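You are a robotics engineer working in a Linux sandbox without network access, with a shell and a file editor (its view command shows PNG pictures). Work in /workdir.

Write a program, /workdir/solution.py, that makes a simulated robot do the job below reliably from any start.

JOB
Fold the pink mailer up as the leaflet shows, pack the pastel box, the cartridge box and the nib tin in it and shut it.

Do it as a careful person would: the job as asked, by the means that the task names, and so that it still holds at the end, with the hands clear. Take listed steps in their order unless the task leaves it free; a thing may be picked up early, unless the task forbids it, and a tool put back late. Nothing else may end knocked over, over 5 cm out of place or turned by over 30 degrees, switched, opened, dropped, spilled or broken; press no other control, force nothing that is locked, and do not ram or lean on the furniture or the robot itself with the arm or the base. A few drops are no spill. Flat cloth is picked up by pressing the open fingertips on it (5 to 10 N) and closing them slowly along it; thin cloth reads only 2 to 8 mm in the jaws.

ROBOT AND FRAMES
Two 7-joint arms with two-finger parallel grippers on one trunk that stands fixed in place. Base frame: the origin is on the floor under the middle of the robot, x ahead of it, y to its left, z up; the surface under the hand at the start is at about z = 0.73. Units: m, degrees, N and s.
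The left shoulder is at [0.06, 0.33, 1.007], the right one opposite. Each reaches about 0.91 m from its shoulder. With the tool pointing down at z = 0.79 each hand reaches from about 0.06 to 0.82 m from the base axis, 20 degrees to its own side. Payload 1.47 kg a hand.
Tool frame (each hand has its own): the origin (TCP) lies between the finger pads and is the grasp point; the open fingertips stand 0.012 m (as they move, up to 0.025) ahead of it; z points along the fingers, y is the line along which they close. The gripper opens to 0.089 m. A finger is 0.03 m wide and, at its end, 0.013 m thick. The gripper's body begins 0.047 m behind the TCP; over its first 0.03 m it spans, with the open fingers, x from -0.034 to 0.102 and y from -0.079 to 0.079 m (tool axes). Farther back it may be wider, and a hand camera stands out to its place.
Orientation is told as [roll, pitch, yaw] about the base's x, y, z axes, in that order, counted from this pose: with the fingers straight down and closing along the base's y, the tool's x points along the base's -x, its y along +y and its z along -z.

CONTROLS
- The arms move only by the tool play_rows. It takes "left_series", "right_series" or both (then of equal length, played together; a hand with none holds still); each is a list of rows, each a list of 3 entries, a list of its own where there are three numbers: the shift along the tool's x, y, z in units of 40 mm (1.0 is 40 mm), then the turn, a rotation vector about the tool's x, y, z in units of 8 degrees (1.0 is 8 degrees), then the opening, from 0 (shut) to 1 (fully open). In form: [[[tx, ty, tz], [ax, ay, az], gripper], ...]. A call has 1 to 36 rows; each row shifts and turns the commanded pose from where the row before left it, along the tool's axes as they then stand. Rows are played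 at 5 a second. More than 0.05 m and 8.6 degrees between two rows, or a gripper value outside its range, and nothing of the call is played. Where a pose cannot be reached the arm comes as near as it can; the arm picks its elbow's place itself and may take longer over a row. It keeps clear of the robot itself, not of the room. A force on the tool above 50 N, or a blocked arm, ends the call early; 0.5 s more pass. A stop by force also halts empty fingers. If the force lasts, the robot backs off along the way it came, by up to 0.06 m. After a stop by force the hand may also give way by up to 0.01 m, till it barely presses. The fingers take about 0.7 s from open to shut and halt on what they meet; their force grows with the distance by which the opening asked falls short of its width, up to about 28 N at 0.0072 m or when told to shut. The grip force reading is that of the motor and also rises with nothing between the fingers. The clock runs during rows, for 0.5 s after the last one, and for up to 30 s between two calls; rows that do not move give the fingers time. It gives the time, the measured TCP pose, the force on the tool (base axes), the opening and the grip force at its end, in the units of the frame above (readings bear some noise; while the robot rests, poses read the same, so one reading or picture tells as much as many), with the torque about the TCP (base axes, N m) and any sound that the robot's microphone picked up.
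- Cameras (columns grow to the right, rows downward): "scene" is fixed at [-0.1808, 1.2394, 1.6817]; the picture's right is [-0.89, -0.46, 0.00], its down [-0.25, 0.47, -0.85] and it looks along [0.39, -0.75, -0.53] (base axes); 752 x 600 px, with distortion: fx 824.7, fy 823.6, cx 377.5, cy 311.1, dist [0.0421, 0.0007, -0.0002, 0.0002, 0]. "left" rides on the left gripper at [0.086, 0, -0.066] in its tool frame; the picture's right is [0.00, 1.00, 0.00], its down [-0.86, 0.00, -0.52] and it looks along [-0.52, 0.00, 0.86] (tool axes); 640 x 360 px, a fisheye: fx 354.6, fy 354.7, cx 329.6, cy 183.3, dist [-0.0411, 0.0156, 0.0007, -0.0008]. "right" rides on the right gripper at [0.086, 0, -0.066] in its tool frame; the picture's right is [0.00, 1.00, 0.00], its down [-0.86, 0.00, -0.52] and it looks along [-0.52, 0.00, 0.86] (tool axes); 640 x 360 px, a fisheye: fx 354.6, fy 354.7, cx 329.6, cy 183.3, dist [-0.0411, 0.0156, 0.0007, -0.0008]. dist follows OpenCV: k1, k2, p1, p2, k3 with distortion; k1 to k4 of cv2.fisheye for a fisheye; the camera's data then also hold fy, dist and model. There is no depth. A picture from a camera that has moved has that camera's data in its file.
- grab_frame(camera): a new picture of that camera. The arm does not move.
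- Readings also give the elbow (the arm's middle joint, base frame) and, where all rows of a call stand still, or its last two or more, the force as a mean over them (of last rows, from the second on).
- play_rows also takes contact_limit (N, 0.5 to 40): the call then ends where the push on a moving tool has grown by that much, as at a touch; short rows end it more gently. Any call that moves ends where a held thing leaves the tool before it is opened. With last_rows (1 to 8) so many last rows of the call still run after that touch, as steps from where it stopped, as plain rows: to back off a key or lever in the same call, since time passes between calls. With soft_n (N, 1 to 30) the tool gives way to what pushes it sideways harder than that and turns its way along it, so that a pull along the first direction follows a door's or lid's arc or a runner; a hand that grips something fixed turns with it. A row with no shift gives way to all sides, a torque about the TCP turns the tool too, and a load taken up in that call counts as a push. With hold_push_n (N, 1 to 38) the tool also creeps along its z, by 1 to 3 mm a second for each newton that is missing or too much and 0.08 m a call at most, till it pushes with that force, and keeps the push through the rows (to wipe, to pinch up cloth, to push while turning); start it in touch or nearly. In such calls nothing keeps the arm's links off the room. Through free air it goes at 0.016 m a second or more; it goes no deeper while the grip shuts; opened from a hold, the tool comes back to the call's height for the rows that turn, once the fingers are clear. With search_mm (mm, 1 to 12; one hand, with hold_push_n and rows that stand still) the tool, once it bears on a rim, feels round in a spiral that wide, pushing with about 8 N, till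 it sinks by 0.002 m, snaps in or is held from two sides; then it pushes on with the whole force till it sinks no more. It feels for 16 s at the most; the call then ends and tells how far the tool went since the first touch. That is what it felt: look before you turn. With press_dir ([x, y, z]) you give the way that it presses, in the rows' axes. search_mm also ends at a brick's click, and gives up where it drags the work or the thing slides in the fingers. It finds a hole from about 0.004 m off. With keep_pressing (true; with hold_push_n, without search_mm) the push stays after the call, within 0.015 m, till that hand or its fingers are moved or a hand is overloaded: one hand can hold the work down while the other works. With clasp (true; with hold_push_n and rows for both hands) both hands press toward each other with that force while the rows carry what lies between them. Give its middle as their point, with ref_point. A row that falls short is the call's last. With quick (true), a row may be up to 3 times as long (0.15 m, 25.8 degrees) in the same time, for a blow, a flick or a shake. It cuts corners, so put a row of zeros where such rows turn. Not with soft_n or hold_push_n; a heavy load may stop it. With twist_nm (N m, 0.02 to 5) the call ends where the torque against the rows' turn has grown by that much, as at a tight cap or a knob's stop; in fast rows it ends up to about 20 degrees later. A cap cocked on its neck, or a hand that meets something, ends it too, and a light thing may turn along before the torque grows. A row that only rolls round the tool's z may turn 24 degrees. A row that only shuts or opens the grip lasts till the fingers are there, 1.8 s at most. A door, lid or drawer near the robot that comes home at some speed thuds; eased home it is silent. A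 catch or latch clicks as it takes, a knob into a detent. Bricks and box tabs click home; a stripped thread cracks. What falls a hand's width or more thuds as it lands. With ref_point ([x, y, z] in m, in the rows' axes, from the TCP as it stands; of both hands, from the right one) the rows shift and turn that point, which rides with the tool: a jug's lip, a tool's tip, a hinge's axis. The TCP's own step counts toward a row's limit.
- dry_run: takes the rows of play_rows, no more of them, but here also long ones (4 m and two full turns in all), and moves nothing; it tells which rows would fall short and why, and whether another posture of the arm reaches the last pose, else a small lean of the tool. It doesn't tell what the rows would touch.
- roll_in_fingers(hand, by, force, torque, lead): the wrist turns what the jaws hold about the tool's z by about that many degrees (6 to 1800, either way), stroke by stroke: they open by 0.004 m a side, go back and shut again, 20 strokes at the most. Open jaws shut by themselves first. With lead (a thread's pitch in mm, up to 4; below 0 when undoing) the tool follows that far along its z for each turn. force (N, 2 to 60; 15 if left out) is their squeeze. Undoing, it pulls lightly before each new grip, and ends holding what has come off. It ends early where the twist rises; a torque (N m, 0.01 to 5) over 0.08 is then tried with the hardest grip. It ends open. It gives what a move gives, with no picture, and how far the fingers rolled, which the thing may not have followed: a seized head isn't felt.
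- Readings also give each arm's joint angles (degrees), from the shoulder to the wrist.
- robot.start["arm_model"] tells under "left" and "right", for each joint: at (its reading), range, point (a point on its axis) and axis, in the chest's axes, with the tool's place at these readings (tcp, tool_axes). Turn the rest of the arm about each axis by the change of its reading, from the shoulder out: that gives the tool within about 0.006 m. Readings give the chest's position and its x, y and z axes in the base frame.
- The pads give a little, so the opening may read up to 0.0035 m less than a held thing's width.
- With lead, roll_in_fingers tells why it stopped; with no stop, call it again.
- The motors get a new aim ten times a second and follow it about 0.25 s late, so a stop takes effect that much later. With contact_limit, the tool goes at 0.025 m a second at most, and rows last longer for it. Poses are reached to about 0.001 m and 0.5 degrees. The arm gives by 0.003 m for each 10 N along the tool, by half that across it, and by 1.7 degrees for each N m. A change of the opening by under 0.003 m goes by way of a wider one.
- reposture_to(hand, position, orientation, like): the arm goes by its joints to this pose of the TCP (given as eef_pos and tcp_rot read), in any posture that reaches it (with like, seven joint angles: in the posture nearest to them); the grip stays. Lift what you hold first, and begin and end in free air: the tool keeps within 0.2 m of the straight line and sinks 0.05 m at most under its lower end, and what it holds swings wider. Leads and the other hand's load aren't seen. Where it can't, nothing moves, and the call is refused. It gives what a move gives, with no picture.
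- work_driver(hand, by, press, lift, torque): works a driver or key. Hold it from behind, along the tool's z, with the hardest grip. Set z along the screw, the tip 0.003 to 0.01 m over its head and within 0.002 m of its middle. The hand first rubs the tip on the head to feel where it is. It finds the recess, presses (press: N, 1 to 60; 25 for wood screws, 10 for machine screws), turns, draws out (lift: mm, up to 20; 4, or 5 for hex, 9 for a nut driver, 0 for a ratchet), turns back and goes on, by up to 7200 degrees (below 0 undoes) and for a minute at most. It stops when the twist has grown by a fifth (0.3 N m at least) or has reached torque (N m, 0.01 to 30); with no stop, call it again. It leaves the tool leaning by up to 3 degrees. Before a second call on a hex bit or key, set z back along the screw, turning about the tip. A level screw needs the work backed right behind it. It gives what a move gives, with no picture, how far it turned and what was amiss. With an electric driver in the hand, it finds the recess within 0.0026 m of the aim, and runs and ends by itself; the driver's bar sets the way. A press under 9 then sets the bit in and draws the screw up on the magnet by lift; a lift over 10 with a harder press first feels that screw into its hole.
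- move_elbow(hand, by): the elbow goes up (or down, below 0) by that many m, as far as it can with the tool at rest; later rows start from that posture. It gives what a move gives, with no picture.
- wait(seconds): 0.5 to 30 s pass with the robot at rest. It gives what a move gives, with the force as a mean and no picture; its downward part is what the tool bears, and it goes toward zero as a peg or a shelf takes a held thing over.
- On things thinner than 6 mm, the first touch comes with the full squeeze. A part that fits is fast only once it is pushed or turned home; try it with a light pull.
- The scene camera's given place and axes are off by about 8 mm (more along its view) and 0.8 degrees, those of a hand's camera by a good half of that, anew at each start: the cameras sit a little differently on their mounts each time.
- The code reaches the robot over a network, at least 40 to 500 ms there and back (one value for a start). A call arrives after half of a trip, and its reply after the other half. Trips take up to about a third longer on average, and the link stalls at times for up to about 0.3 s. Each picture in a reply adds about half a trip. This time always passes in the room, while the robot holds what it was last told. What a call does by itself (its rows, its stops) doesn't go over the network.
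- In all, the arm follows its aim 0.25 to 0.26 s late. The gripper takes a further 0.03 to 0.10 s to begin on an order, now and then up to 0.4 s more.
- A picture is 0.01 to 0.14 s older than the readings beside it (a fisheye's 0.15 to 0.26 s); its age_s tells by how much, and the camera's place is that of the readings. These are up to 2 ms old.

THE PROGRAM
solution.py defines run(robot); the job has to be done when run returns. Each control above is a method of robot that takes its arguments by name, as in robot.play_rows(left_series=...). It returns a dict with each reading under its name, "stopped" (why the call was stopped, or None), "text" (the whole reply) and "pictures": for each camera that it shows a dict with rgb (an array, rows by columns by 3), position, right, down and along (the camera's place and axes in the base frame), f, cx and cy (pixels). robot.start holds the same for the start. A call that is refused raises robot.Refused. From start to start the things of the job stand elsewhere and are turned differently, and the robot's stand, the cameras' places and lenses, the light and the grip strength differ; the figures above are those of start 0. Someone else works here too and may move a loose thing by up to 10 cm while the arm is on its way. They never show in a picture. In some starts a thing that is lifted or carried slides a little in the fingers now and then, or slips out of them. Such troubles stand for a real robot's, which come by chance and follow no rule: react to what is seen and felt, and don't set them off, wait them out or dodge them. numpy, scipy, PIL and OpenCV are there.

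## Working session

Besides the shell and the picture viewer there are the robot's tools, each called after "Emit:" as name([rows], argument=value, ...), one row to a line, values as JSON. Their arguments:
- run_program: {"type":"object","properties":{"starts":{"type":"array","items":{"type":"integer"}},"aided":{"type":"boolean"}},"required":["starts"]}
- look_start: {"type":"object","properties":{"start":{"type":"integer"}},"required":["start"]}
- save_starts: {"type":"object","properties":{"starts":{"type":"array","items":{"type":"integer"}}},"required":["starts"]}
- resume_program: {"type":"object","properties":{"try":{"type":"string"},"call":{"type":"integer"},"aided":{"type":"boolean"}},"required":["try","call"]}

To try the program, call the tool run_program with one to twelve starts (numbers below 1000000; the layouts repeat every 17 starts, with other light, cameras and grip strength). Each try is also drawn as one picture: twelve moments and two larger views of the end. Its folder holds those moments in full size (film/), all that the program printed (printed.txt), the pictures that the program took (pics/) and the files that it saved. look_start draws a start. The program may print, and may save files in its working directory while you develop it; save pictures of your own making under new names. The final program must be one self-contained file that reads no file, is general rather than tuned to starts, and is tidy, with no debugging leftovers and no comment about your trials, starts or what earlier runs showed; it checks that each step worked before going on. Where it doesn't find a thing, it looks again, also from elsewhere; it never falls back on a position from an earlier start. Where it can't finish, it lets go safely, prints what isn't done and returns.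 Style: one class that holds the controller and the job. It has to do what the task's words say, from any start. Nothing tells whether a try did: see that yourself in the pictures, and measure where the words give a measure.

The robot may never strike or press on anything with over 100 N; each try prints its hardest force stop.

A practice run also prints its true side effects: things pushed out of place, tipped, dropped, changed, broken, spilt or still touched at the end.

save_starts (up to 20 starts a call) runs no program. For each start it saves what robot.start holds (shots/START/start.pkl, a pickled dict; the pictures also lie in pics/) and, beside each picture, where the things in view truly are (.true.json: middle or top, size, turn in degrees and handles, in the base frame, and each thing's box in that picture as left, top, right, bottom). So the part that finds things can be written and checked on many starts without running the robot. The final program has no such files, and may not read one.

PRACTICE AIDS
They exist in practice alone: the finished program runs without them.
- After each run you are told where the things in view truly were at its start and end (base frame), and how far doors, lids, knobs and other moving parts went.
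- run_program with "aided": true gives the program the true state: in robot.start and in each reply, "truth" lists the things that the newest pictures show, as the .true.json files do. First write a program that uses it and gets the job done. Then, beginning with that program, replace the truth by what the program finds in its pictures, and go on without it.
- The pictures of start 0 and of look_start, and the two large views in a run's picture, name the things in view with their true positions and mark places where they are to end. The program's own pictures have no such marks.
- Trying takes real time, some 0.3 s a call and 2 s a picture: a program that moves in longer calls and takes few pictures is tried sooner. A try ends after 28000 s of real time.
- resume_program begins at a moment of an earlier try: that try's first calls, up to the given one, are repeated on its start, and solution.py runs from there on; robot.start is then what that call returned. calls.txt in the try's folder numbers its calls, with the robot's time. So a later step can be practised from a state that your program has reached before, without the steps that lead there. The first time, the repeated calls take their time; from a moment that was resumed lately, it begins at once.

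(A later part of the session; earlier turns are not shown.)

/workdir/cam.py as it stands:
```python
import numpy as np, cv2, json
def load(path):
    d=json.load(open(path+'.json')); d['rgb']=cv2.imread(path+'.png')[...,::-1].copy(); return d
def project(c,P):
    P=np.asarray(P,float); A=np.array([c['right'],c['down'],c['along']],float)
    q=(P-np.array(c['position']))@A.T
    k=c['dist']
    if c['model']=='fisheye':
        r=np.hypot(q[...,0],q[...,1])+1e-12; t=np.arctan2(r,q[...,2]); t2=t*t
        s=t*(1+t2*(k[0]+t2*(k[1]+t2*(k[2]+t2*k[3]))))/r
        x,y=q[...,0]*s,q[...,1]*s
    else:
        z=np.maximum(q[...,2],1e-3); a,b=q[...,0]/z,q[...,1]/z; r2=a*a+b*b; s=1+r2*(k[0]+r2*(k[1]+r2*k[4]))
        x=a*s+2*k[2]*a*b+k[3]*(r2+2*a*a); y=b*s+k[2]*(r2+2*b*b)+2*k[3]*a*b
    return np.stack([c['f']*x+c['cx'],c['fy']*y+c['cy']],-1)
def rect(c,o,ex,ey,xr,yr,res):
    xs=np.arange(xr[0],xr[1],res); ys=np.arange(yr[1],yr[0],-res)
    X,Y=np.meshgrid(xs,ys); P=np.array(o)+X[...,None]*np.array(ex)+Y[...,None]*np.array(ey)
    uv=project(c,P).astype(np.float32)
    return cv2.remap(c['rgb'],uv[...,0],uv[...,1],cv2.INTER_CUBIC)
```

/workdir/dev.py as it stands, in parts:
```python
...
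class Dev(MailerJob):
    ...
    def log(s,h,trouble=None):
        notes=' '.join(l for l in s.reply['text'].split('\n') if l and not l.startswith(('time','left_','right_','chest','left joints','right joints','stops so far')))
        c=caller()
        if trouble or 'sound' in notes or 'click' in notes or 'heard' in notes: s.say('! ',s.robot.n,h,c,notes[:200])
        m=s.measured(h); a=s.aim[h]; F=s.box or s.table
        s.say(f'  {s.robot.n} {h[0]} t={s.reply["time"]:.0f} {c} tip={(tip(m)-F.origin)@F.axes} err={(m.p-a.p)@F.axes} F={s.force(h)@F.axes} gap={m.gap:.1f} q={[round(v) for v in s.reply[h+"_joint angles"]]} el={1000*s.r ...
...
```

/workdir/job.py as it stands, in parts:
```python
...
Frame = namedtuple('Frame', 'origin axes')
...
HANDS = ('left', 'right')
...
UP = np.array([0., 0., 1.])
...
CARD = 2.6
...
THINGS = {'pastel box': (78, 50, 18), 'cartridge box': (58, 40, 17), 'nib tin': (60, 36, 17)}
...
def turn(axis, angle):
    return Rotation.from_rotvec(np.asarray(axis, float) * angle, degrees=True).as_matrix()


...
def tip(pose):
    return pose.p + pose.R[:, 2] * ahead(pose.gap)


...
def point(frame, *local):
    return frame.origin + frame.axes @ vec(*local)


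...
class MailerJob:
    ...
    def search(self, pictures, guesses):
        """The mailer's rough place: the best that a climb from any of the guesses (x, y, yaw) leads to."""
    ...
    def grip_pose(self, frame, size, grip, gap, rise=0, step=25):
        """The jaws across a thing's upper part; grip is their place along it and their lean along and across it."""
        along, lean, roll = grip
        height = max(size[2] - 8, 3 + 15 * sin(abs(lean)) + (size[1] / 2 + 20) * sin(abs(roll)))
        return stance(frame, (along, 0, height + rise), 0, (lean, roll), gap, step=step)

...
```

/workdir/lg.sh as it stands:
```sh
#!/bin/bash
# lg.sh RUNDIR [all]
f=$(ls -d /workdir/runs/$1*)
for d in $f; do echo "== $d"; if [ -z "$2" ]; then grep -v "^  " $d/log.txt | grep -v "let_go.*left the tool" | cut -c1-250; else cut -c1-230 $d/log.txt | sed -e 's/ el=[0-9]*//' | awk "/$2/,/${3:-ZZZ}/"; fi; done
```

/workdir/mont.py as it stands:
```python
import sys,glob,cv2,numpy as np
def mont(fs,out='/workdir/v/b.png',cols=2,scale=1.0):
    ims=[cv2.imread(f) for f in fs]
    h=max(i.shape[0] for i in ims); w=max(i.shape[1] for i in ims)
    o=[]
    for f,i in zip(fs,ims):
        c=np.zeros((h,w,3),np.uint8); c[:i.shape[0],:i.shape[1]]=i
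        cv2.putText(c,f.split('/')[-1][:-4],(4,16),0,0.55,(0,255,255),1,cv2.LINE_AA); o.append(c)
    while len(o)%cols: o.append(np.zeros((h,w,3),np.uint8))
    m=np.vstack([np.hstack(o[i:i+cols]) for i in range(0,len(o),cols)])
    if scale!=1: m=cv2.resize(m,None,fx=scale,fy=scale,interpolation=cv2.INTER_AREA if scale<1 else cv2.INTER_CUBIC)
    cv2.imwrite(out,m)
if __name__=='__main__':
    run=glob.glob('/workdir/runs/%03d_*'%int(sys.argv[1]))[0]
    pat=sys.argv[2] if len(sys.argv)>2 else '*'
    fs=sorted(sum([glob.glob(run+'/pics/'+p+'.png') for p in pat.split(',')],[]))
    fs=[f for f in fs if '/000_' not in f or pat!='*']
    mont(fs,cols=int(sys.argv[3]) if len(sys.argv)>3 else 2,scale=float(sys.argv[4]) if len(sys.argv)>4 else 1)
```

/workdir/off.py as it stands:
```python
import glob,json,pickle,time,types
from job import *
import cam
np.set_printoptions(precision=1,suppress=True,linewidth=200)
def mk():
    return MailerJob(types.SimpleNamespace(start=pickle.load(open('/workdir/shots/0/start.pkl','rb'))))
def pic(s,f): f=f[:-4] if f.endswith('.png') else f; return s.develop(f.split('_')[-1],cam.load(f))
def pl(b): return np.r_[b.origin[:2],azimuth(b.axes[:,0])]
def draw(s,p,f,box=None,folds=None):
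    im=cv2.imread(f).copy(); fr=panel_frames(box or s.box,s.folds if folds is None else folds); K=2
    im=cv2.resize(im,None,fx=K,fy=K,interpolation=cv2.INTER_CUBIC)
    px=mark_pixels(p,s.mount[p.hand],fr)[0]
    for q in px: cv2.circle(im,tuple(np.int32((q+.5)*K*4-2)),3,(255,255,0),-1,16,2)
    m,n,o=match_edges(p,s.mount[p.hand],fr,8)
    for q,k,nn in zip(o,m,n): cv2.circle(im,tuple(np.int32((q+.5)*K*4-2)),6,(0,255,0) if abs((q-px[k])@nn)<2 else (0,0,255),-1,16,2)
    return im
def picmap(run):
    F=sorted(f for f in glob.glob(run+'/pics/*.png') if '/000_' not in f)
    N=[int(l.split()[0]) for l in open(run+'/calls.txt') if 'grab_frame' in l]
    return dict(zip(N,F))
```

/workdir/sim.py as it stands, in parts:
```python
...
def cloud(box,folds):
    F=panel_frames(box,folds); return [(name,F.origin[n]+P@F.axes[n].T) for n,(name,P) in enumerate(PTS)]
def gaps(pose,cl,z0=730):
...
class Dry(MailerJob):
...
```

```bash
cd /workdir; cat sim.py; cat t8.py; cat grip.py | head -60
```

```text
"""offline clearance check of the hand against the mailer"""
import sys
from job import *
np.set_printoptions(precision=1,suppress=True,linewidth=200)
def gripper(gap):
    a=ahead(gap); g=gap/2; B=[]
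    for s in (1,-1):
        def yb(n,x0,x1,y0,y1,z0,z1): B.append((n,vec(x0,min(s*y0,s*y1),z0),vec(x1,max(s*y0,s*y1),z1)))
        yb('knuckle',-15,15,g+3,g+22,a-55,a-40)
        yb('knuckle',-12,12,g+10,g+33,a-68,a-54)
    B.append(('palm',vec(-22,-50,-60),vec(22,50,-47)))
    B.append(('palm',vec(-30,-50,-80),vec(30,50,-60)))
    B.append(('body',vec(-37,-46,-150),vec(37,46,-80)))
    B.append(('wrist',vec(-48,-48,-300),vec(48,48,-150)))
    B.append(('block',vec(-55,-20,-116),vec(-30,20,-79)))
    B.append(('cam',vec(72,-13,-84),vec(102,13,-52)))
    B.append(('stalk',vec(40,-4,-125),vec(75,4,-85)))
    return B
PTS=[]
for n,(name,(_,ring)) in enumerate(PANELS.items()):
    r=np.array(ring,np.float32); xs=np.arange(r[:,0].min(),r[:,0].max()+.1,4); ys=np.arange(r[:,1].min(),r[:,1].max()+.1,4)
    P=[(x,y,0) for x in xs for y in ys if cv2.pointPolygonTest(r,(float(x),float(y)),False)>=0]
    P+=[(z.real,z.imag,0) for z in along_outline(np.array(ring),3)]
    PTS.append((name,np.array(P)))
def cloud(box,folds):
    F=panel_frames(box,folds); return [(name,F.origin[n]+P@F.axes[n].T) for n,(name,P) in enumerate(PTS)]
def gaps(pose,cl,z0=730):
    out={}
    for part,lo,hi in gripper(max(0,pose.gap)):
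        C=pose.p+np.array(list(product(*zip(lo,hi))))@pose.R.T
        out[part,'table']=min(out.get((part,'table'),99),C[:,2].min()-z0)
        for name,P in cl:
            q=abs((P-pose.p)@pose.R-(lo+hi)/2)-(hi-lo)/2
            d=(np.linalg.norm(np.maximum(q,0),axis=1)+np.minimum(q.max(1),0)).min()-1.3
            out[part,name]=min(out.get((part,name),99),d)
    return out
class Dry(MailerJob):
    def __init__(s,folds,x=480,y=-25):
        s.reply={'left_joint angles':[0]*6+[100],'right_joint angles':[0]*6+[100],'text':'','stopped':None}
        s.table=Frame(vec(0,0,730),np.eye(3)); s.box=inner(s.table,x,y,-90); s.folds=dict(folds); s.busy=set(); s.clicks=0; s.lid_lean=90-folds.get('back wall',90)
        s.aim={h:stance(s.half(h),(250,0,230),0) for h in HANDS}; s.rec=[]
    def measured(s,h): return s.aim[h]
    def force(s,h): return vec(0,0,28 if h in s.busy else 2.5)
    def press(s,*a,**k): return True
    def dwell(s,t): pass
    def hold(s,h,p,height,push=0): s.busy.add(h); s.fly(h,shifted(p,-100*p.R[:,2]),height); s.move(h,p)
    def peek(s,*a): pass
    def locate(s,*a,**k): pass
    def home(s,h,p): s.aim[h]=p._replace(gap=s.aim[h].gap)
    def meet_edge(s,hand,pose,outward,newtons,height,on_table=True):
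        s.fly(hand,shifted(pose,8*outward+20*UP),height); s.move(hand,pose); return 0,0
    def send(s,h,path,**k):
        f=sys._getframe(1)
        while f.f_code.co_name in('move','fly','hold'): f=f.f_back
        s.rec+=[('%s:%d'%(f.f_code.co_name,f.f_lineno),h,p) for p in path]; s.aim[h]=path[-1]
    def report(s,ignore=(),limit=5):
        cl=cloud(s.box,s.folds); best={}
        for c,h,p in s.rec:
            for (part,name),d in gaps(p,cl).items():
                if d<limit and not any(i in name for i in ignore) and d<best.get((c,part,name),(99,))[0]: best[c,part,name]=(d,(tip(p)-s.box.origin)@s.box.axes)
        for k,v in best.items(): print('  ',*k,'%.0f'%v[0],v[1])
        for h in HANDS:
            P=[p for c,hh,p in s.rec if hh==h]
            if P:
                W=[tip(p)-295*p.R[:,2]-SHOULDER[h] for p in P]
                T=[wrap(azimuth(s.upright(h,p,0).R[:,0])-azimuth(w)) for p,w in zip(P,W)]
                print('  ',h,'reach %.0f..%.0f twist %.0f..%.0f'%(min(np.hypot(*w[:2]) for w in W),max(np.hypot(*w[:2]) for w in W),min(T),max(T)))
        s.rec=[]
WALLS={'front wall':88,'back wall':88,'left front ear':-13,'right front ear':-13,'left back ear':-19,'right back ear':-6}
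EARS={**WALLS,**{h+e:92 for h in HANDS for e in(' front ear',' back ear')}}
def side(h): return {h+' outer wall':90,h+' wall top':83,h+' inner wall':97}
BOTH={**EARS,**side('left'),**side('right')}
from sim import *
F={'front wall':83,'back wall':87,'lid':-1,'tuck':57}
for h in HANDS: F.update({h+' outer wall':90,h+' wall top':83,h+' inner wall':97,h+' wing':93,h+' front ear':90,h+' back ear':90})
s=Dry(F); cl=cloud(s.box,F)
for x,o in ((23,-1),(-4,-1),(-5,1),(18,1)):
  for lean in (12,8):
    for y in (-20,-16,-12):
        p=stance(s.box,(x,y,12),-90-lean/2*o,(0,-lean),0,(0,-15)); g=gaps(p,cl); 
        print(x,lean,y,[(k,round(v,1)) for k,v in sorted(g.items(),key=lambda kv:kv[1])[:3]])
from job import *
def gripper(gap):
    """boxes in tool frame relative to TCP: (name, lo, hi)"""
    a=ahead(gap); g=gap/2; B=[]
    for s in (1,-1):
        def yb(n,x0,x1,y0,y1,z0,z1): B.append((n,vec(x0,min(s*y0,s*y1),z0),vec(x1,max(s*y0,s*y1),z1)))
        yb('finger',-15,15,g,g+12.2,a-40,a)
        yb('knuckle',-15,15,g,g+33,a-62,a-40)
        yb('hook',-8,8,68,79,-82,-47)
        yb('hook',-8,8,45,70,-95,-78)
    B.append(('palm',vec(-33,-46,-80),vec(33,46,-47)))
    B.append(('body',vec(-40,-44,-150),vec(40,44,-80)))
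    B.append(('block',vec(-55,-20,-116),vec(-30,20,-79)))
    B.append(('cam',vec(72,-13,-84),vec(102,13,-54)))
    B.append(('stalk',vec(40,-4,-125),vec(75,4,-80)))
    return B
```

```bash
cd /workdir; cat > t8.py <<'E'
from sim import *
for bw in (83,91):
  F={'front wall':88,'back wall':bw,'lid':0,'tuck':57}
  for h in HANDS: F.update({h+' outer wall':90,h+' wall top':80,h+' inner wall':100,h+' wing':93,h+' front ear':90,h+' back ear':90})
  s=Dry(F); cl=cloud(s.box,F); print('bw',bw)
  for name,xs,rises in (('pastel box',(-14,-25,-35),(0.5,8,13)),('nib tin',(24,35,44),(0.5,8,13)),('cartridge box',(24,33,42),(8,13))):
    size=THINGS[name]; grip=size[0]/2-20,12,0
    for x in xs:
      for rise in rises:
        p=s.grip_pose(Frame(point(s.box,x,min(3,size[0]/2-32),CARD),s.box.axes@turn(UP,-90)),size,grip,size[1]+5,rise); g=gaps(p,cl)
        print(name,x,rise,(tip(p)-s.box.origin)@s.box.axes,[(*k,round(float(v),1)) for k,v in sorted(g.items(),key=lambda kv:kv[1])[:3]])
E
python t8.py; python -c "
from mont import *
import glob
from off import picmap
M=picmap('runs/132_start70'); mont([M[365],M[373],M[400],M[428]])"
```

```text
bw 83
pastel box -14 0.5 [-14.  -16.   13.1] [('knuckle', 'left wall top', 7.6), ('knuckle', 'left inner wall', 7.7), ('knuckle', 'front wall', 8.9)]
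pastel box -14 8 [-14.  -16.   20.6] [('knuckle', 'front wall', 10.4), ('knuckle', 'left wall top', 13.7), ('knuckle', 'left inner wall', 13.7)]
pastel box -14 13 [-14.  -16.   25.6] [('knuckle', 'front wall', 11.8), ('knuckle', 'left wall top', 16.8), ('knuckle', 'left inner wall', 16.8)]
pastel box -25 0.5 [-25.  -16.   13.1] [('knuckle', 'left wall top', 4.6), ('knuckle', 'left inner wall', 4.8), ('knuckle', 'left outer wall', 6.3)]
pastel box -25 8 [-25.  -16.   20.6] [('knuckle', 'left inner wall', 5.3), ('knuckle', 'left wall top', 5.3), ('knuckle', 'left front ear', 9.6)]
pastel box -25 13 [-25.  -16.   25.6] [('knuckle', 'left wall top', 6.5), ('knuckle', 'left inner wall', 6.6), ('knuckle', 'front wall', 11.8)]
pastel box -35 0.5 [-35.  -16.   13.1] [('knuckle', 'left inner wall', -4.7), ('knuckle', 'left wall top', -4.7), ('knuckle', 'left front ear', -0.8)]
pastel box -35 8 [-35.  -16.   20.6] [('knuckle', 'left wall top', -2.0), ('knuckle', 'left inner wall', -1.9), ('knuckle', 'left front ear', 1.7)]
pastel box -35 13 [-35.  -16.   25.6] [('knuckle', 'left wall top', 2.8), ('knuckle', 'left inner wall', 3.0), ('knuckle', 'left outer wall', 5.1)]
nib tin 24 0.5 [ 24.  -12.   12.1] [('knuckle', 'right inner wall', 4.8), ('knuckle', 'right wall top', 4.8), ('knuckle', 'right front ear', 10.2)]
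nib tin 24 8 [ 24.  -12.   19.6] [('knuckle', 'right inner wall', 11.6), ('knuckle', 'right wall top', 11.6), ('knuckle', 'front wall', 14.1)]
nib tin 24 13 [ 24.  -12.   24.6] [('knuckle', 'right inner wall', 13.6), ('knuckle', 'right wall top', 13.6), ('palm', 'right wing', 14.9)]
nib tin 35 0.5 [ 35.  -12.   12.1] [('knuckle', 'right wall top', 2.3), ('knuckle', 'right inner wall', 2.3), ('knuckle', 'right outer wall', 4.9)]
nib tin 35 8 [ 35.  -12.   19.6] [('knuckle', 'right wall top', 2.3), ('knuckle', 'right inner wall', 2.3), ('knuckle', 'right front ear', 6.4)]
nib tin 35 13 [ 35.  -12.   24.6] [('knuckle', 'right inner wall', 3.5), ('knuckle', 'right wall top', 3.5), ('knuckle', 'right front ear', 8.9)]
nib tin 44 0.5 [ 44.  -12.   12.1] [('knuckle', 'right wall top', -6.7), ('knuckle', 'right inner wall', -6.7), ('knuckle', 'right front ear', -2.8)]
nib tin 44 8 [ 44.  -12.   19.6] [('knuckle', 'right wall top', -2.6), ('knuckle', 'right inner wall', -2.4), ('knuckle', 'right outer wall', 0.2)]
nib tin 44 13 [ 44.  -12.   24.6] [('knuckle', 'right inner wall', 1.8), ('knuckle', 'right wall top', 1.8), ('knuckle', 'right outer wall', 3.4)]
cartridge box 24 8 [ 24.  -12.   19.6] [('knuckle', 'right inner wall', 11.2), ('knuckle', 'right wall top', 11.2), ('knuckle', 'front wall', 14.1)]
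cartridge box 24 13 [ 24.  -12.   24.6] [('knuckle', 'right inner wall', 11.7), ('knuckle', 'right wall top', 11.7), ('palm', 'right wing', 14.8)]
cartridge box 33 8 [ 33.  -12.   19.6] [('knuckle', 'right wall top', 2.3), ('knuckle', 'right inner wall', 2.3), ('knuckle', 'right front ear', 6.4)]
cartridge box 33 13 [ 33.  -12.   24.6] [('knuckle', 'right inner wall', 3.5), ('knuckle', 'right wall top', 3.5), ('knuckle', 'right front ear', 8.9)]
cartridge box 42 8 [ 42.  -12.   19.6] [('knuckle', 'right wall top', -2.6), ('knuckle', 'right inner wall', -2.4), ('knuckle', 'right outer wall', 0.2)]
cartridge box 42 13 [ 42.  -12.   24.6] [('knuckle', 'right inner wall', 1.8), ('knuckle', 'right wall top', 1.8), ('knuckle', 'right outer wall', 3.4)]
bw 91
pastel box -14 0.5 [-14.  -16.   13.1] [('knuckle', 'left wall top', 7.6), ('knuckle', 'left inner wall', 7.7), ('knuckle', 'front wall', 8.9)]
pastel box -14 8 [-14.  -16.   20.6] [('block', 'tuck', 4.8), ('knuckle', 'front wall', 10.4), ('palm', 'left wing', 10.6)]
pastel box -14 13 [-14.  -16.   25.6] [('block', 'tuck', 0.9), ('palm', 'left wing', 10.5), ('knuckle', 'front wall', 11.8)]
pastel box -25 0.5 [-25.  -16.   13.1] [('body', 'left wing', 3.0), ('palm', 'left wing', 3.6), ('knuckle', 'left wall top', 4.6)]
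pastel box -25 8 [-25.  -16.   20.6] [('body', 'left wing', 3.0), ('palm', 'left wing', 3.4), ('block', 'tuck', 4.8)]
pastel box -25 13 [-25.  -16.   25.6] [('block', 'tuck', 0.9), ('palm', 'left wing', 3.3), ('body', 'left wing', 5.1)]
pastel box -35 0.5 [-35.  -16.   13.1] [('knuckle', 'left inner wall', -4.7), ('knuckle', 'left wall top', -4.7), ('knuckle', 'left front ear', -0.8)]
pastel box -35 8 [-35.  -16.   20.6] [('knuckle', 'left wall top', -2.0), ('knuckle', 'left inner wall', -1.9), ('body', 'left wing', 0.6)]
pastel box -35 13 [-35.  -16.   25.6] [('block', 'tuck', 0.9), ('knuckle', 'left wall top', 2.8), ('knuckle', 'left inner wall', 3.0)]
nib tin 24 0.5 [ 24.  -12.   12.1] [('palm', 'right wing', 0.3), ('body', 'right wing', 3.6), ('knuckle', 'right inner wall', 4.8)]
nib tin 24 8 [ 24.  -12.   19.6] [('palm', 'right wing', 0.2), ('block', 'tuck', 2.4), ('body', 'right wing', 3.6)]
nib tin 24 13 [ 24.  -12.   24.6] [('block', 'tuck', -1.7), ('palm', 'right wing', 0.3), ('body', 'right wing', 5.6)]
nib tin 35 0.5 [ 35.  -12.   12.1] [('body', 'right wing', -2.6), ('palm', 'right wing', 0.1), ('knuckle', 'right wall top', 2.3)]
nib tin 35 8 [ 35.  -12.   19.6] [('body', 'right wing', -1.4), ('palm', 'right wing', -0.1), ('knuckle', 'right wall top', 2.3)]
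nib tin 35 13 [ 35.  -12.   24.6] [('block', 'tuck', -1.7), ('palm', 'right wing', 0.1), ('body', 'right wing', 3.3)]
nib tin 44 0.5 [ 44.  -12.   12.1] [('knuckle', 'right wall top', -6.7), ('knuckle', 'right inner wall', -6.7), ('knuckle', 'right front ear', -2.8)]
nib tin 44 8 [ 44.  -12.   19.6] [('knuckle', 'right wall top', -2.6), ('knuckle', 'right inner wall', -2.4), ('body', 'right wing', -1.4)]
nib tin 44 13 [ 44.  -12.   24.6] [('block', 'tuck', -1.7), ('palm', 'right wing', 0.1), ('knuckle', 'right inner wall', 1.8)]
cartridge box 24 8 [ 24.  -12.   19.6] [('palm', 'right wing', 0.2), ('block', 'tuck', 2.6), ('body', 'right wing', 3.6)]
cartridge box 24 13 [ 24.  -12.   24.6] [('block', 'tuck', -1.7), ('palm', 'right wing', 0.1), ('body', 'right wing', 5.3)]
cartridge box 33 8 [ 33.  -12.   19.6] [('body', 'right wing', -1.9), ('palm', 'right wing', -0.1), ('knuckle', 'right wall top', 2.3)]
cartridge box 33 13 [ 33.  -12.   24.6] [('block', 'tuck', -1.7), ('palm', 'right wing', -0.2), ('body', 'right wing', 2.8)]
cartridge box 42 8 [ 42.  -12.   19.6] [('knuckle', 'right wall top', -2.6), ('knuckle', 'right inner wall', -2.4), ('body', 'right wing', -1.9)]
cartridge box 42 13 [ 42.  -12.   24.6] [('block', 'tuck', -1.7), ('palm', 'right wing', -0.2), ('knuckle', 'right inner wall', 1.8)]
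```

View /workdir/v/b.png

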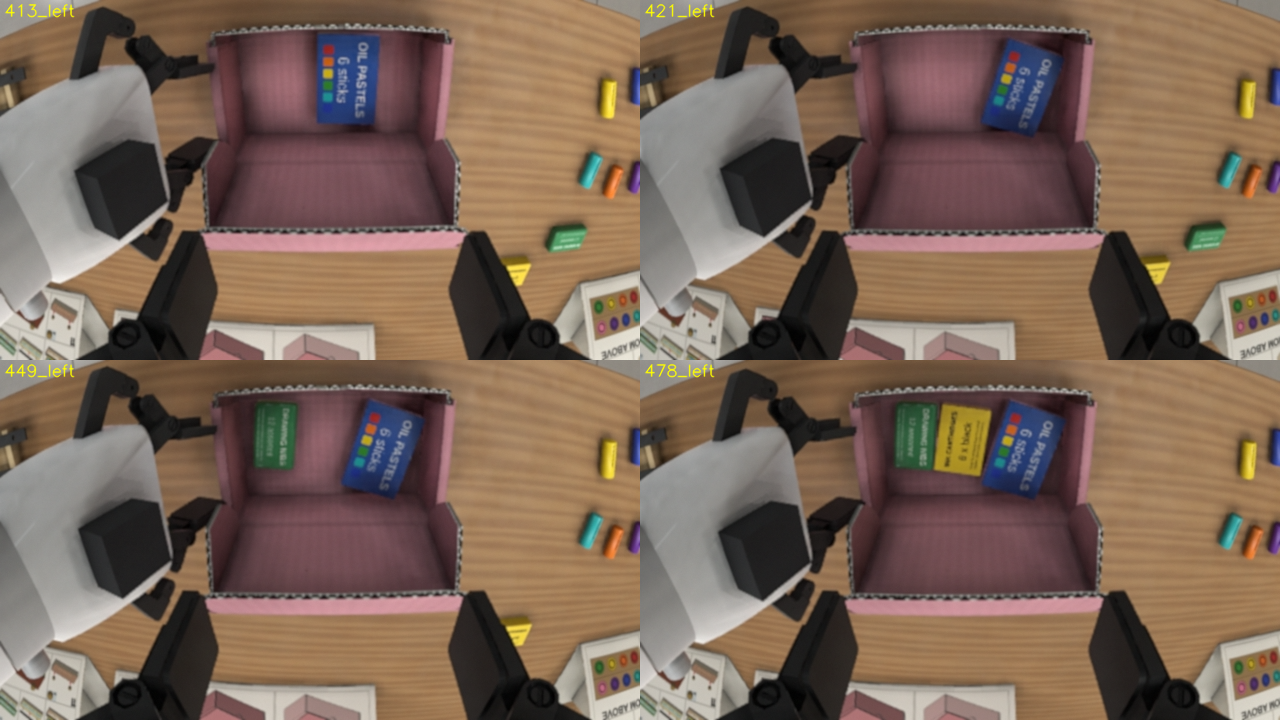

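```bash
cd /workdir; ./lg.sh 132_start78 'MARK after fold_ears ..left' | grep -v "fly:40\|hold:" | cut -c1-200 | sed -e 's/ q=\[[^]]*\]//' | head -70;  python -c "
from mont import *
import glob
F=sorted(glob.glob('runs/132_start78/pics/*.png'))
mont(F[-7:-1])"
```

```text
== /workdir/runs/132_start78
MARK after fold_ears ['left'] call 173 t 443.8 wall 435
  175 l t=450 square_back:1108<fold_side:1330 tip=[ -1.6  40.6 178.9] err=[-1.6  2.4 -1.1] F=[ 1.6  7.7 -1.3] gap=0.0 oF=[ 0.8 -9.2 25.8]
  176 l t=452 square_back:1109<fold_side:1330 tip=[  0.4  89.2 212.9] err=[ 0.4 -2.7 -2.1] F=[-0.3 -0.1 -0.5] gap=0.0 oF=[-0.4 -5.3 26.3]
SEE 179 l fold_side:1333 [ 467.  -119.3  -86. ] err None q=0.99/0.2 fw=92/ bw=88/ l=1/ rfe=93/ rbe=85/ lfe=92/ lbe=88/
  181 l t=463 meet_edge:988<raise_side:1092 tip=[-228.9   -6.1   -0. ] err=[-0.2 -0.7  2.3] F=[-2.6 -1.7  8.5] gap=0.0 oF=[ 0.2 -2.9 24.5]
  182 l t=465 meet_edge:989<raise_side:1092 tip=[-220.9   -5.6   -0.2] err=[-3.2 -0.3  2.1] F=[-6.1 -0.8  7.8] gap=0.0 oF=[ 0.5 -3.1 24.9]
  183 l t=466 meet_edge:996<raise_side:1092 tip=[-220.9   -5.6   -0.1] err=[-4.7 -0.3  1.3] F=[-9.2 -0.7  6.9] gap=0.0 oF=[-0.2 -3.1 24.6]
  184 l t=467 meet_edge:996<raise_side:1092 tip=[-220.8   -5.7   -0.1] err=[-4.5 -0.3  0.6] F=[-9.  -0.8  7.2] gap=0.0 oF=[ 0.1 -3.1 24.5]
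  185 l t=469 meet_edge:996<raise_side:1092 tip=[-220.8   -5.7   -0.1] err=[-4.4 -0.3 -0.2] F=[-8.5  0.4  5. ] gap=0.0 oF=[ 0.2 -2.7 24.3]
  186 l t=470 meet_edge:996<raise_side:1092 tip=[-220.8   -5.7   -0.1] err=[-4.7 -0.3 -0.6] F=[-8.3  0.3  4.8] gap=0.0 oF=[ 0.5 -3.  24.4]
  187 l t=471 meet_edge:996<raise_side:1092 tip=[-220.7   -5.7   -0.1] err=[-5.  -0.3 -1. ] F=[-7.8  1.2  2.7] gap=0.0 oF=[ 0.7 -3.2 24.8]
  188 l t=476 raise_side:1093<fold_side:1334 tip=[-165.5   -7.1    1.1] err=[-3.4 -2.  -2.1] F=[-6.1 -0.1  1.9] gap=0.0 oF=[ 0.2 -2.3 24.6]
  189 l t=478 press:461<raise_side:1096 tip=[-165.4   -7.1    0.6] err=[-5.  -1.9 -2.6] F=[-8.2 -0.5  1.3] gap=0.0 oF=[ 1.2 -2.9 24.4]
  190 l t=481 raise_side:1098<fold_side:1334 tip=[-110.3   -7.3   43.4] err=[-0.1 -2.3 -1.5] F=[-0.2  0.1 -1.2] gap=0.0 oF=[ 0.9 -2.5 24.9]
  191 l t=484 raise_side:1100<fold_side:1334 tip=[-230.   -15.4  108.8] err=[-0.  -0.3 -1.2] F=[-0.3  0.2 -0.4] gap=0.0 oF=[ 1.2 -3.5 24.3]
SEE 193 l fold_side:1334 [ 466.7 -119.5  -85.6] err None q=0.93/0.4 fw=94/ bw=86/ l=-0/ rfe=93/ rbe=85/ lfe=92/ lbe=89/ low=40/ lwt=-2/ liw=46/
  195 l t=496 roll_side:1133<latch_side:1138 tip=[-70.4  10.7  45.8] err=[ 0.5 -1.2 -0.1] F=[-0.6 -1.4  1.2] gap=40.4 oF=[ 0.2 -2.9 24.6]
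  196 l t=499 latch_side:1139<fold_side:1335 tip=[-84.3  25.   27.2] err=[ 1.2 -3.1 -1.4] F=[ 0.6 -3.3  1.6] gap=9.1 oF=[ 0.9 -2.  24.1]
  197 l t=500 latch_side:1141<fold_side:1335 tip=[-84.3  26.8  27.9] err=[ 1.  -1.1 -1. ] F=[ 2.1  0.  -0.3] gap=9.1 oF=[ 0.5 -2.1 24.1]
!  198 left latch_side:1144<fold_side:1335 stopped in row 8 (left hand): the held thing left the tool; the commanded pose is now the measured one
  198 l t=503 latch_side:1144<fold_side:1335 tip=[-83.9  27.6  21.7] err=[0. 0. 0.] F=[-1.2 -0.9  1.7] gap=10.1 oF=[-0.2 -0.5  3.4]
  199 r t=506 latch_side:1144<fold_side:1335 tip=[32.9 -5.1  6.1] err=[ 0.9  5.2 11.9] F=[ 2.2 -3.4 30.1] gap=1.3 oF=[-0.2  2.   2.9]
  200 l t=507 latch_side:1144<fold_side:1335 tip=[-84.1  28.1  22. ] err=[-0.1  0.2  9.2] F=[-2.8 -3.3 17.8] gap=9.3 oF=[ 2.1 -3.5 28.5]
  201 l t=508 latch_side:1144<fold_side:1335 tip=[-84.   28.1  21.9] err=[-0.1  0.2 12.1] F=[-4.4 -5.4 24.2] gap=9.3 oF=[ 1.6 -3.4 27.3]
  202 l t=509 latch_side:1144<fold_side:1335 tip=[-84.   28.2  21.6] err=[ 0.   0.3 14.8] F=[-6.5 -5.3 28.5] gap=9.3 oF=[ 2.8 -3.4 28.4]
  203 l t=511 latch_side:1144<fold_side:1335 tip=[-83.9  28.2  21.6] err=[ 0.1  0.3 17.8] F=[-7.  -9.1 35.5] gap=9.3 oF=[ 2.8 -2.7 27.6]
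  204 l t=512 latch_side:1144<fold_side:1335 tip=[-83.9  28.3  21.4] err=[ 0.2  0.4 19.6] F=[-8.1 -8.3 37. ] gap=10.1 oF=[ 2.6 -3.3 28.1]
  205 l t=513 latch_side:1144<fold_side:1335 tip=[-83.8  28.5  21.1] err=[ 0.3  0.6 21.3] F=[-9.1 -8.8 40. ] gap=10.1 oF=[ 3.  -3.2 27.3]
  206 l t=516 latch_side:1147<fold_side:1335 tip=[-191.9  -23.9  199.8] err=[ 0.1 -4.1 -0.4] F=[-0.2 -0.2 -0.4] gap=23.9 oF=[ 2.3 -3.8 28.7]
  207 l t=520 latch_side:1149<fold_side:1335 tip=[-249.8   -0.   229.8] err=[ 0.2 -0.1 -0.2] F=[-0.6  0.2  0.4] gap=23.9 oF=[ 2.7 -2.7 28.9]
SEE 209 l fold_side:1335 [ 468.3 -119.6  -86.3] err None q=0.96/0.4 fw=97/ bw=83/ l=3/ rfe=93/ rbe=85/ lfe=92/ lbe=87/ low=52/ lwt=34/ liw=71/
  211 l t=530 square_back:1108<fold_side:1335 tip=[ -1.  42. 180.] err=[-1.1  3.7 -0. ] F=[ 2.3  7.5 -2.2] gap=0.0 oF=[ 2.5 -8.9 30.9]
  212 l t=532 square_back:1109<fold_side:1335 tip=[  0.7  91.5 214.9] err=[ 0.7 -0.5 -0.1] F=[ 0.5 -0.2 -0.5] gap=0.0 oF=[ 2.4 -3.3 31. ]
  215 l t=542 roll_side:1133<latch_side:1138 tip=[-70.4  12.2  47.6] err=[0.6 0.2 1.7] F=[-1.1  0.3  1.4] gap=40.1 oF=[ 1.2 -3.8 29.7]
  216 l t=546 latch_side:1139<fold_side:1335 tip=[-84.8  28.3  29.4] err=[ 0.8 -0.1  0.6] F=[-0.9 -0.9  0.2] gap=9.1 oF=[ 1.5 -3.4 29.2]
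  217 l t=547 latch_side:1141<fold_side:1335 tip=[-84.7  28.5  29.9] err=[0.8 0.5 0.9] F=[0.2 0.  0.3] gap=9.1 oF=[ 1.3 -3.5 29.2]
  218 l t=549 latch_side:1144<fold_side:1335 tip=[-84.9  30.3  24.8] err=[-0.6  2.  11.6] F=[-5.8 -6.1 19.8] gap=9.1 oF=[ 1.6 -3.2 29. ]
  219 l t=550 latch_side:1144<fold_side:1335 tip=[-84.8  30.5  24.4] err=[-0.5  2.2 14.2] F=[-6.  -5.3 25.3] gap=9.1 oF=[ 1.5 -2.5 28. ]
  220 l t=552 latch_side:1144<fold_side:1335 tip=[-84.8  30.6  24.1] err=[-0.5  2.3 16.9] F=[-8.1 -7.6 30.4] gap=9.1 oF=[ 1.7 -2.2 27.4]
  221 l t=553 latch_side:1144<fold_side:1335 tip=[-84.7  30.8  23.5] err=[-0.4  2.5 19.4] F=[-7.7 -8.8 35.1] gap=9.7 oF=[ 2.7 -2.1 27.5]
  222 l t=554 latch_side:1144<fold_side:1335 tip=[-84.6  31.2  23.1] err=[-0.3  3.  21. ] F=[ -9.2 -10.2  38.9] gap=9.7 oF=[ 2.5 -1.2 27.5]
  223 l t=555 latch_side:1144<fold_side:1335 tip=[-84.5  31.3  22.7] err=[-0.2  3.2 22.7] F=[ -8.6 -10.9  40.7] gap=9.7 oF=[ 2.9 -1.6 27.1]
  224 l t=558 latch_side:1147<fold_side:1335 tip=[-190.4  -19.3  200.7] err=[1.6 0.7 0.7] F=[-0.8 -0.2 -0.4] gap=23.7 oF=[ 2.4 -2.7 30.3]
  225 l t=562 latch_side:1149<fold_side:1335 tip=[-249.6    0.1  230.1] err=[0.4 0.2 0.1] F=[-0.8 -0.   0.5] gap=23.7 oF=[ 1.9 -2.7 28.2]
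SEE 227 l fold_side:1335 [ 469.5 -118.7  -86.3] err None q=0.96/0.4 fw=75/ bw=83/ l=6/ rfe=96/ rbe=85/ lfe=90/ lbe=86/ low=52/ lwt=33/ liw=72/
  229 l t=572 square_back:1108<fold_side:1335 tip=[ -1.2  42.2 181.2] err=[-1.2  4.   1.2] F=[ 0.7  6.5 -1.1] gap=0.3 oF=[ 2.1 -6.2 29.5]
  230 l t=574 square_back:1109<fold_side:1335 tip=[  0.6  92.3 215.9] err=[0.6 0.3 0.9] F=[ 0.4 -1.2 -0.5] gap=0.3 oF=[ 2.4 -2.7 29.1]
  233 l t=585 roll_side:1133<latch_side:1138 tip=[-70.3  12.5  47. ] err=[0.7 0.5 1. ] F=[-0.4 -0.6  0.4] gap=40.1 oF=[ 1.2 -1.8 29.2]
  234 l t=588 latch_side:1139<fold_side:1335 tip=[-84.3  28.4  29.5] err=[1.1 0.1 0.7] F=[ 2.3 -0.8  0.1] gap=9.0 oF=[ 1.9 -2.  28.3]
  235 l t=590 latch_side:1141<fold_side:1335 tip=[-84.4  28.8  30. ] err=[1.1 0.7 1. ] F=[ 2.3 -0.4 -0.3] gap=9.0 oF=[ 1.8 -1.8 28.2]
  236 l t=592 latch_side:1144<fold_side:1335 tip=[-84.3  30.6  24.4] err=[-0.1  2.3 11.2] F=[-2.7 -5.5 18.8] gap=9.0 oF=[ 1.7 -1.1 28. ]
  237 l t=593 latch_side:1144<fold_side:1335 tip=[-84.2  30.8  24.1] err=[-0.1  2.5 13.9] F=[-5.4 -7.8 22.9] gap=9.0 oF=[ 1.7 -1.6 28.6]
  238 l t=595 latch_side:1144<fold_side:1335 tip=[-84.   30.9  23.8] err=[ 0.1  2.7 16.7] F=[-6.8 -8.3 28.5] gap=9.6 oF=[ 1.7 -0.6 25.6]
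  239 l t=596 latch_side:1144<fold_side:1335 tip=[-84.   31.1  23.3] err=[ 0.2  2.9 19.2] F=[-5.  -8.3 34.5] gap=9.6 oF=[ 2.  -0.7 26.6]
  240 l t=597 latch_side:1144<fold_side:1335 tip=[-84.2  31.1  22.8] err=[-0.   3.  20.8] F=[ -7.7 -10.9  35.8] gap=9.6 oF=[ 2.2 -0.3 25.9]
  241 l t=598 latch_side:1144<fold_side:1335 tip=[-84.1  31.2  22.4] err=[-0.   3.1 22.4] F=[ -8.1 -10.2  39.9] gap=9.6 oF=[ 0.9  0.  27. ]
  242 l t=601 latch_side:1147<fold_side:1335 tip=[-191.4  -19.8  200.4] err=[0.6 0.2 0.4] F=[ 0.8 -0.2 -0.6] gap=23.5 oF=[ 2.3 -2.2 28.8]
  243 l t=605 latch_side:1149<fold_side:1335 tip=[-249.6   -0.   230.5] err=[ 0.3 -0.1  0.5] F=[ 0.1 -0.1 -0.1] gap=23.5 oF=[ 1.2 -1.2 28.4]
SEE 245 l fold_side:1335 [ 470.3 -118.3  -86.4] err None q=0.91/0.4 fw=99/ bw=84/ l=4/ rfe=92/ rbe=85/ lfe=92/ lbe=86/ low=52/ lwt=35/ liw=71/
!  Traceback (most recent call last):
  File "solution.py", line 1547, in go
    _,f,*a=S[s.stage]; f(*a); s.stage+=1; s.mark('after %s %s'%(f.__name__,a))
                       ~^^^^
  File "solution.py", line 1335, in fold_side
    self.attempt(hand, self.latch_side, hand + ' outer wall', 78, remedy=self.square_back)
    ~~~~~~~~~~~~^^^^^^^^^^^^^^^^^^^^^^^^^^^^^^^^^^^^^^^^^^^^^^^^^^^^^^^^^^^^^^^^^^^^^^^^^^
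  File "solution.py", line 1263, in attempt
    raise RuntimeError(f'the {crease} would not stay folded')
RuntimeError: the left outer wall would not stay folded
```

View /workdir/v/b.png

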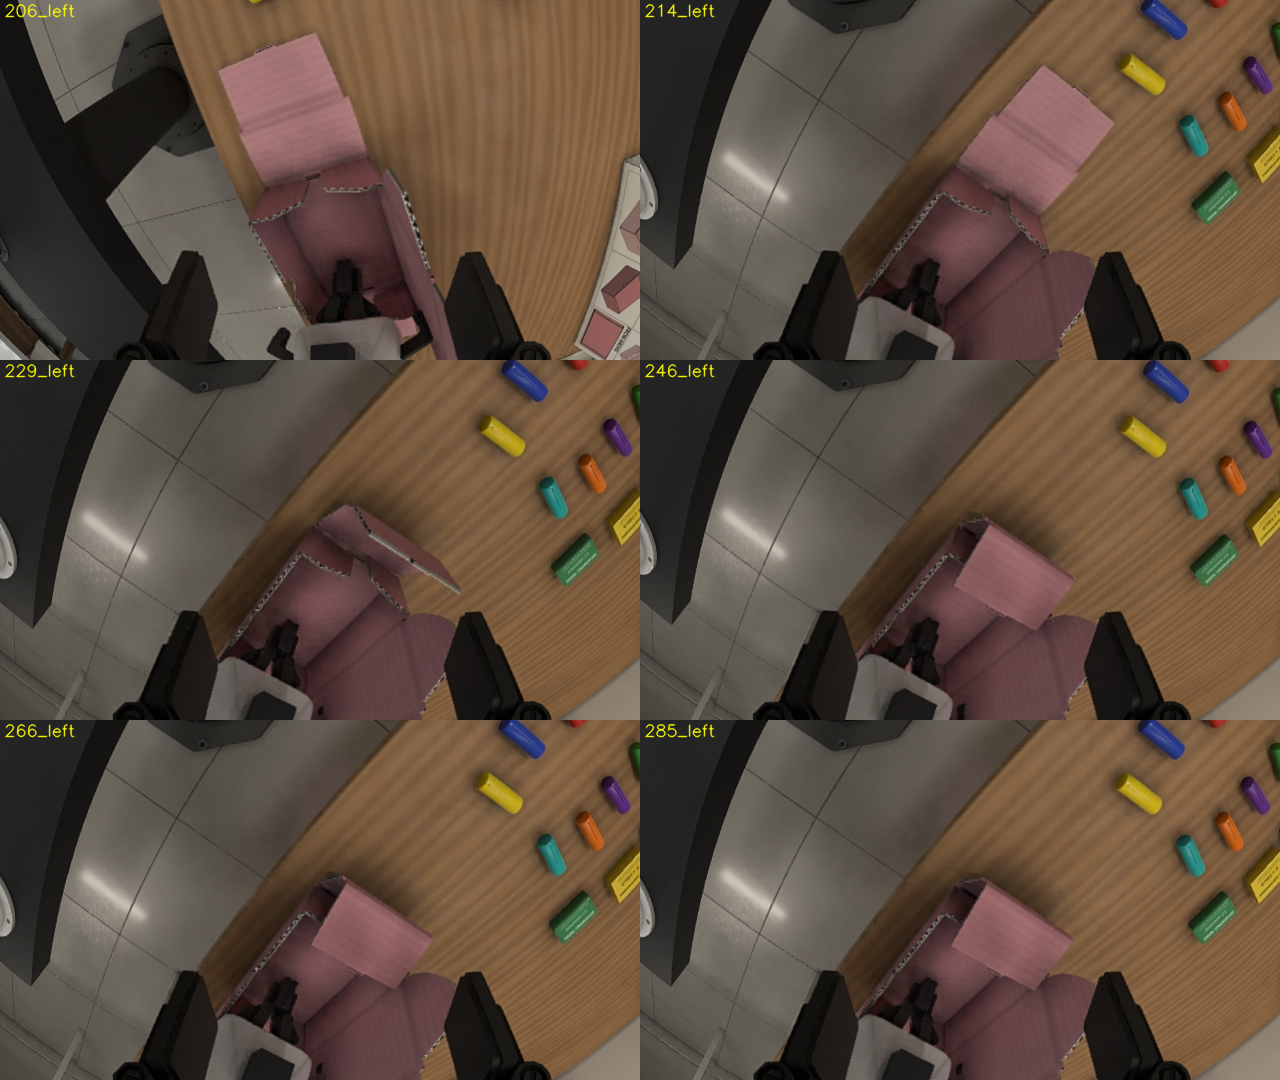

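```bash
cd /workdir; for r in runs/12[489]_* runs/13[12]_*; do python - $r <<'E'
import sys,re
L=open(sys.argv[1]+'/log.txt').read().split('\n'); out=[]; 
for l in L:
    if l.startswith('SEE') and re.search('fold_(front|back|ears|side)',l):
        m=re.search(r' fw=(\d*)/(\d*)',l); b=re.search(r' bw=(\d*)/(\d*)',l)
        if m: out.append((m[2] or '('+m[1]+')')+('' if not b or 'fold_side' not in l else ':'+(b[2] or '('+b[1]+')')))
    if l.startswith('! ') and 'click' in l and 'latch' in l: out.append('CLICK')
    if l.startswith('  ') and 'latch_side' in l and 'roll_side' in l: out.append('|')
    if l.startswith('MARK') and re.search('fold_(front|back|ears|side)',l): out.append('#')
if out: print(sys.argv[1][5:],' '.join(out))
E
done; grep -v "fly:40\|hold:" runs/132_start78/log.txt | awk '/MARK after prepare/,/MARK after fold_front/' | cut -c1-170 | sed -e 's/ q=\[[^]]*\]//'
```

```text
124_start19 88 88 # 88 (91) (91)
124_start25 88 88 88 # 88 87 (93) 88 # 84 84 84 (78) # 84 83 82 # 82:89 82:87 | CLICK 82:86 (83):(85) # 82:86 82:86 | CLICK 83:86 (83):(82) #
128_start35 87 87 # 87 87 (94) # 84 83 83 (73) # 83 83 83 # 83:80 83:80 | CLICK 83:82 (85):(82) # 83:82 83:82 | CLICK 83:82 (83):(81) #
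128_start36 88 88 # 88 87 (99) # 84 84 84 (77) # 83 83 84 # 82:88 82:88 | CLICK 83:88 (83):(87) # 83:88 83:88 | CLICK 83:88 (83):(87) #
128_start38 88 88 # 88 87 (91) # 84 84 84 (77) # 82 82 85 # 83:89 83:88 | CLICK 84:88 (84):(87) # 82:88 82:88 82:87 | CLICK 82:88 (83):(87) #
128_start40 88 88 88 # 88 (90) (92) # 84 84 84 (77) # 83 83 83 # 81:89 81:87 | CLICK 82:86 (82):(87) # 82:86 82:86 | CLICK 82:86 (82):(85) #
128_start42 87 87 87 # 87 87 (90) 87 # 84 84 84 (76) # 82 82 85 # 85:89 85:87 84:85 84:85 84:84 | 78:81 | 85:84 | 81:82
128_start43 88 88 88 # 88 (97) (90) # 83 83 83 (76) # 82 82 83 # 83:81 83:81 | CLICK 83:82 (85):(81) # 83:82 83:82 | CLICK 83:82 (83):(80) #
129_start41 90 90 90 # 90 90 (74) 90 # 85 84 84 (74) # 83 83 83 # 82:89 82:89 | CLICK 82:88 (83):(87) # 82:88 82:88 | CLICK 83:88 (84):(87) #
129_start44 88 88 # 88 88 (90) # 83 83 83 (78) # 82 82 84 # 84:81 84:81 | CLICK 84:82 (84):(81) # 83:82 83:82 | CLICK 83:82 (83):(80) #
129_start45 87 87 # 87 87 (97) # 84 83 83 (78) # 81 81 84 # 82:89 82:88 | CLICK 83:87 (82):(87) # 82:87 82:87 | CLICK 83:87 (84):(85) #
129_start46 89 89 89 # 89 (73) (94) # 84 84 86 (78) # 84 84 84 # 84:81 84:81 | CLICK 84:82 (86):(81) # 84:82 84:82 | CLICK 84:82 (84):(81) #
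129_start47 88 88 88 # 88 (94) (89) # 85 85 85 (74) # 82 82 83 # 81:89 81:88 | CLICK 82:88 (84):(88) # 82:88 82:88 | CLICK 83:88 (83):(87) #
129_start48 88 88 88 # 88 (90) (95) # 84 84 84 (77) # 83 83 84 # 82:89 82:88 | CLICK 82:87 (83):(87) # 82:87 82:87 | CLICK 83:87 (83):(87) #
129_start49 88 88 88 # 88 88 (89) # 84 83 83 (76) # 82 82 83 # 80:89 80:88 | CLICK 81:87 (85):(87) # 82:87 82:87 | CLICK 82:87 (83):(85) #
129_start59 88 88 88 # 88 87 (94) 88 # 84 83 83 (77) # 83 83 83 # 82:89 82:87 | CLICK 82:87 (85):(85) # 82:87 82:87 | CLICK 83:87 (84):(85) #
131_start60 (91) (90) (91) # (95) (93) (89) # (103) (99) (80) (77) # (76) (77) (79) # (76):(80) (92):(80) | CLICK (94):(79) (84):(81) # (81):(81) (81):(80) | CLICK (81):(79) (84):(81) #
131_start61 (90) (92) # (91) (88) (95) # (72) (95) (79) (78) # (77) (76) (80) # (77):(79) (77):(79) | CLICK (77):(79) (83):(81) # (82):(80) (81):(80) | (83):(80) | CLICK (82):(90) (82):(91) #
131_start62 (89) (91) # (94) (94) (93) # (77) (77) (83) (77) # (90) (88) (82) # (76):(88) (74):(87) | CLICK (90):(84) (83):(87) # (82):(88) (83):(86) | CLICK (82):(84) (85):(87) #
132_start68 (90) (98) (90) # (90) (95) (97) (91) # (74) (76) (81) (78) # (77) (92) (81) # (77):(87) (76):(86) | CLICK (75):(83) (83):(86) # (82):(86) (82):(85) | (81):(84) | CLICK (81):(85) (84):(90) #
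132_start69 (90) (98) # (89) (90) (94) # (89) (86) (81) (74) # (76) (91) (80) # (73):(80) (75):(79) | CLICK (74):(78) (83):(81) # (82):(81) (82):(81) | CLICK (82):(80) (83):(81) #
132_start70 (90) (98) # (97) (91) (97) # (75) (87) (82) (77) # (76) (77) (81) # (75):(87) (77):(86) | CLICK (75):(83) (82):(85) # (81):(86) (80):(86) | (82):(83) | CLICK (82):(93) (83):(92) #
132_start72 (88) (88) # (96) (94) (97) # (99) (99) (82) (77) # (75) (76) (84) # (74):(78) (75):(78) | CLICK (74):(77) (85):(81) # (84):(80) (84):(81) | CLICK (83):(81) (84):(81) #
132_start75 (90) (90) (94) # (90) (90) (90) (93) # (88) (88) (79) (75) # (74) (76) (80) # (92):(87) (99):(86) | CLICK (91):(92) (82):(91) # (82):(90) (81):(90) | (82):(88) | CLICK (81):(89) (82):(90) #
132_start78 (91) (97) # (98) (97) (94) # (103) (100) (82) (76) # (93) (75) (81) # (92):(88) (94):(86) | (97):(83) | (75):(83) | (99):(84)
132_start80 (87) (91) (90) # (82) (91) (96) # (95) (95) (82) (74) # (76) (93) (81) # (74):(79) (77):(79) | CLICK (74):(78) (84):(81) # (82):(82) (82):(81) | (83):(80) | CLICK (82):(93) (83):(91) #
132_start83 (87) (89) (89) # (91) (91) (92) # (86) (86) (81) (77) # (77) (76) (81) # (78):(88) (77):(87) | CLICK (75):(82) (83):(87) # (81):(86) (80):(86) | CLICK (79):(82) (83):(85) #
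MARK after prepare [] call 80 t 176.1 wall 161
SEE 82 r fold_front:1290 [ 459.4 -118.2  -90.1] err None q=1.00/0.2 
SEE 89 r fold_front:1292 [ 459.5 -118.   -90.1] err None q=0.98/0.2 
  91 r t=197 meet_edge:988<raise_front:1015 tip=[ 29.9 -68.4  -0.5] err=[-0.3 -0.1  0.4] F=[ 0.2  0.3 -0.3] gap=88.7 el=1286 oF=[-2.4 -2
  92 r t=200 meet_edge:989<raise_front:1015 tip=[ 29.7 -57.9  -0.2] err=[-0.4 -0.6  0.7] F=[ 0.1 -2.5  0.7] gap=88.7 el=1284 oF=[-2.4 -2
  93 r t=201 meet_edge:996<raise_front:1015 tip=[ 29.8 -57.8  -0.5] err=[-0.4 -1.8  0.4] F=[ 0.  -4.7  1.9] gap=88.7 el=1282 oF=[-2.2 -2
  94 r t=205 raise_front:1016<fold_front:1293 tip=[28.3 34.8 28.8] err=[-1.7  0.2  7.1] F=[ 1.6 -6.2 13.4] gap=88.8 el=1264 oF=[-0.4 -0.8
  96 r t=238 raise_front:1020<fold_front:1293 tip=[ 30.7 -23.6  86.4] err=[ 0.7 -0.7  0.9] F=[ 0.  -1.  -0.2] gap=88.7 el=1299 oF=[-0.3 -0.
SEE 98 r fold_front:1293 [ 463.4 -120.1  -88. ] err None q=0.98/0.2 fw=91/ rfe=-14/ lfe=-14/
!  99 left let_go:1005<fold_front:1294 stopped in row 7 (left hand): the held thing left the tool; the commanded pose is now the measured one
  99 l t=243 let_go:1005<fold_front:1294 tip=[-44.7  26.9   9.6] err=[0. 0. 0.] F=[0.3 0.2 1. ] gap=11.3 el=1218 oF=[-0.  -0.6  0.2]
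  100 l t=245 let_go:1005<fold_front:1294 tip=[-86.   36.9  98.8] err=[-0.8 -0.  -0. ] F=[ 0.8 -0.3  0.1] gap=11.3 el=1263 oF=[-0.3  0.7 
SEE 102 l fold_front:1295 [ 463.3 -119.3  -88.1] err None q=0.98/0.2 fw=97/ rfe=-14/ lfe=-15/
MARK after fold_front [] call 103 t 249.1 wall 225
```

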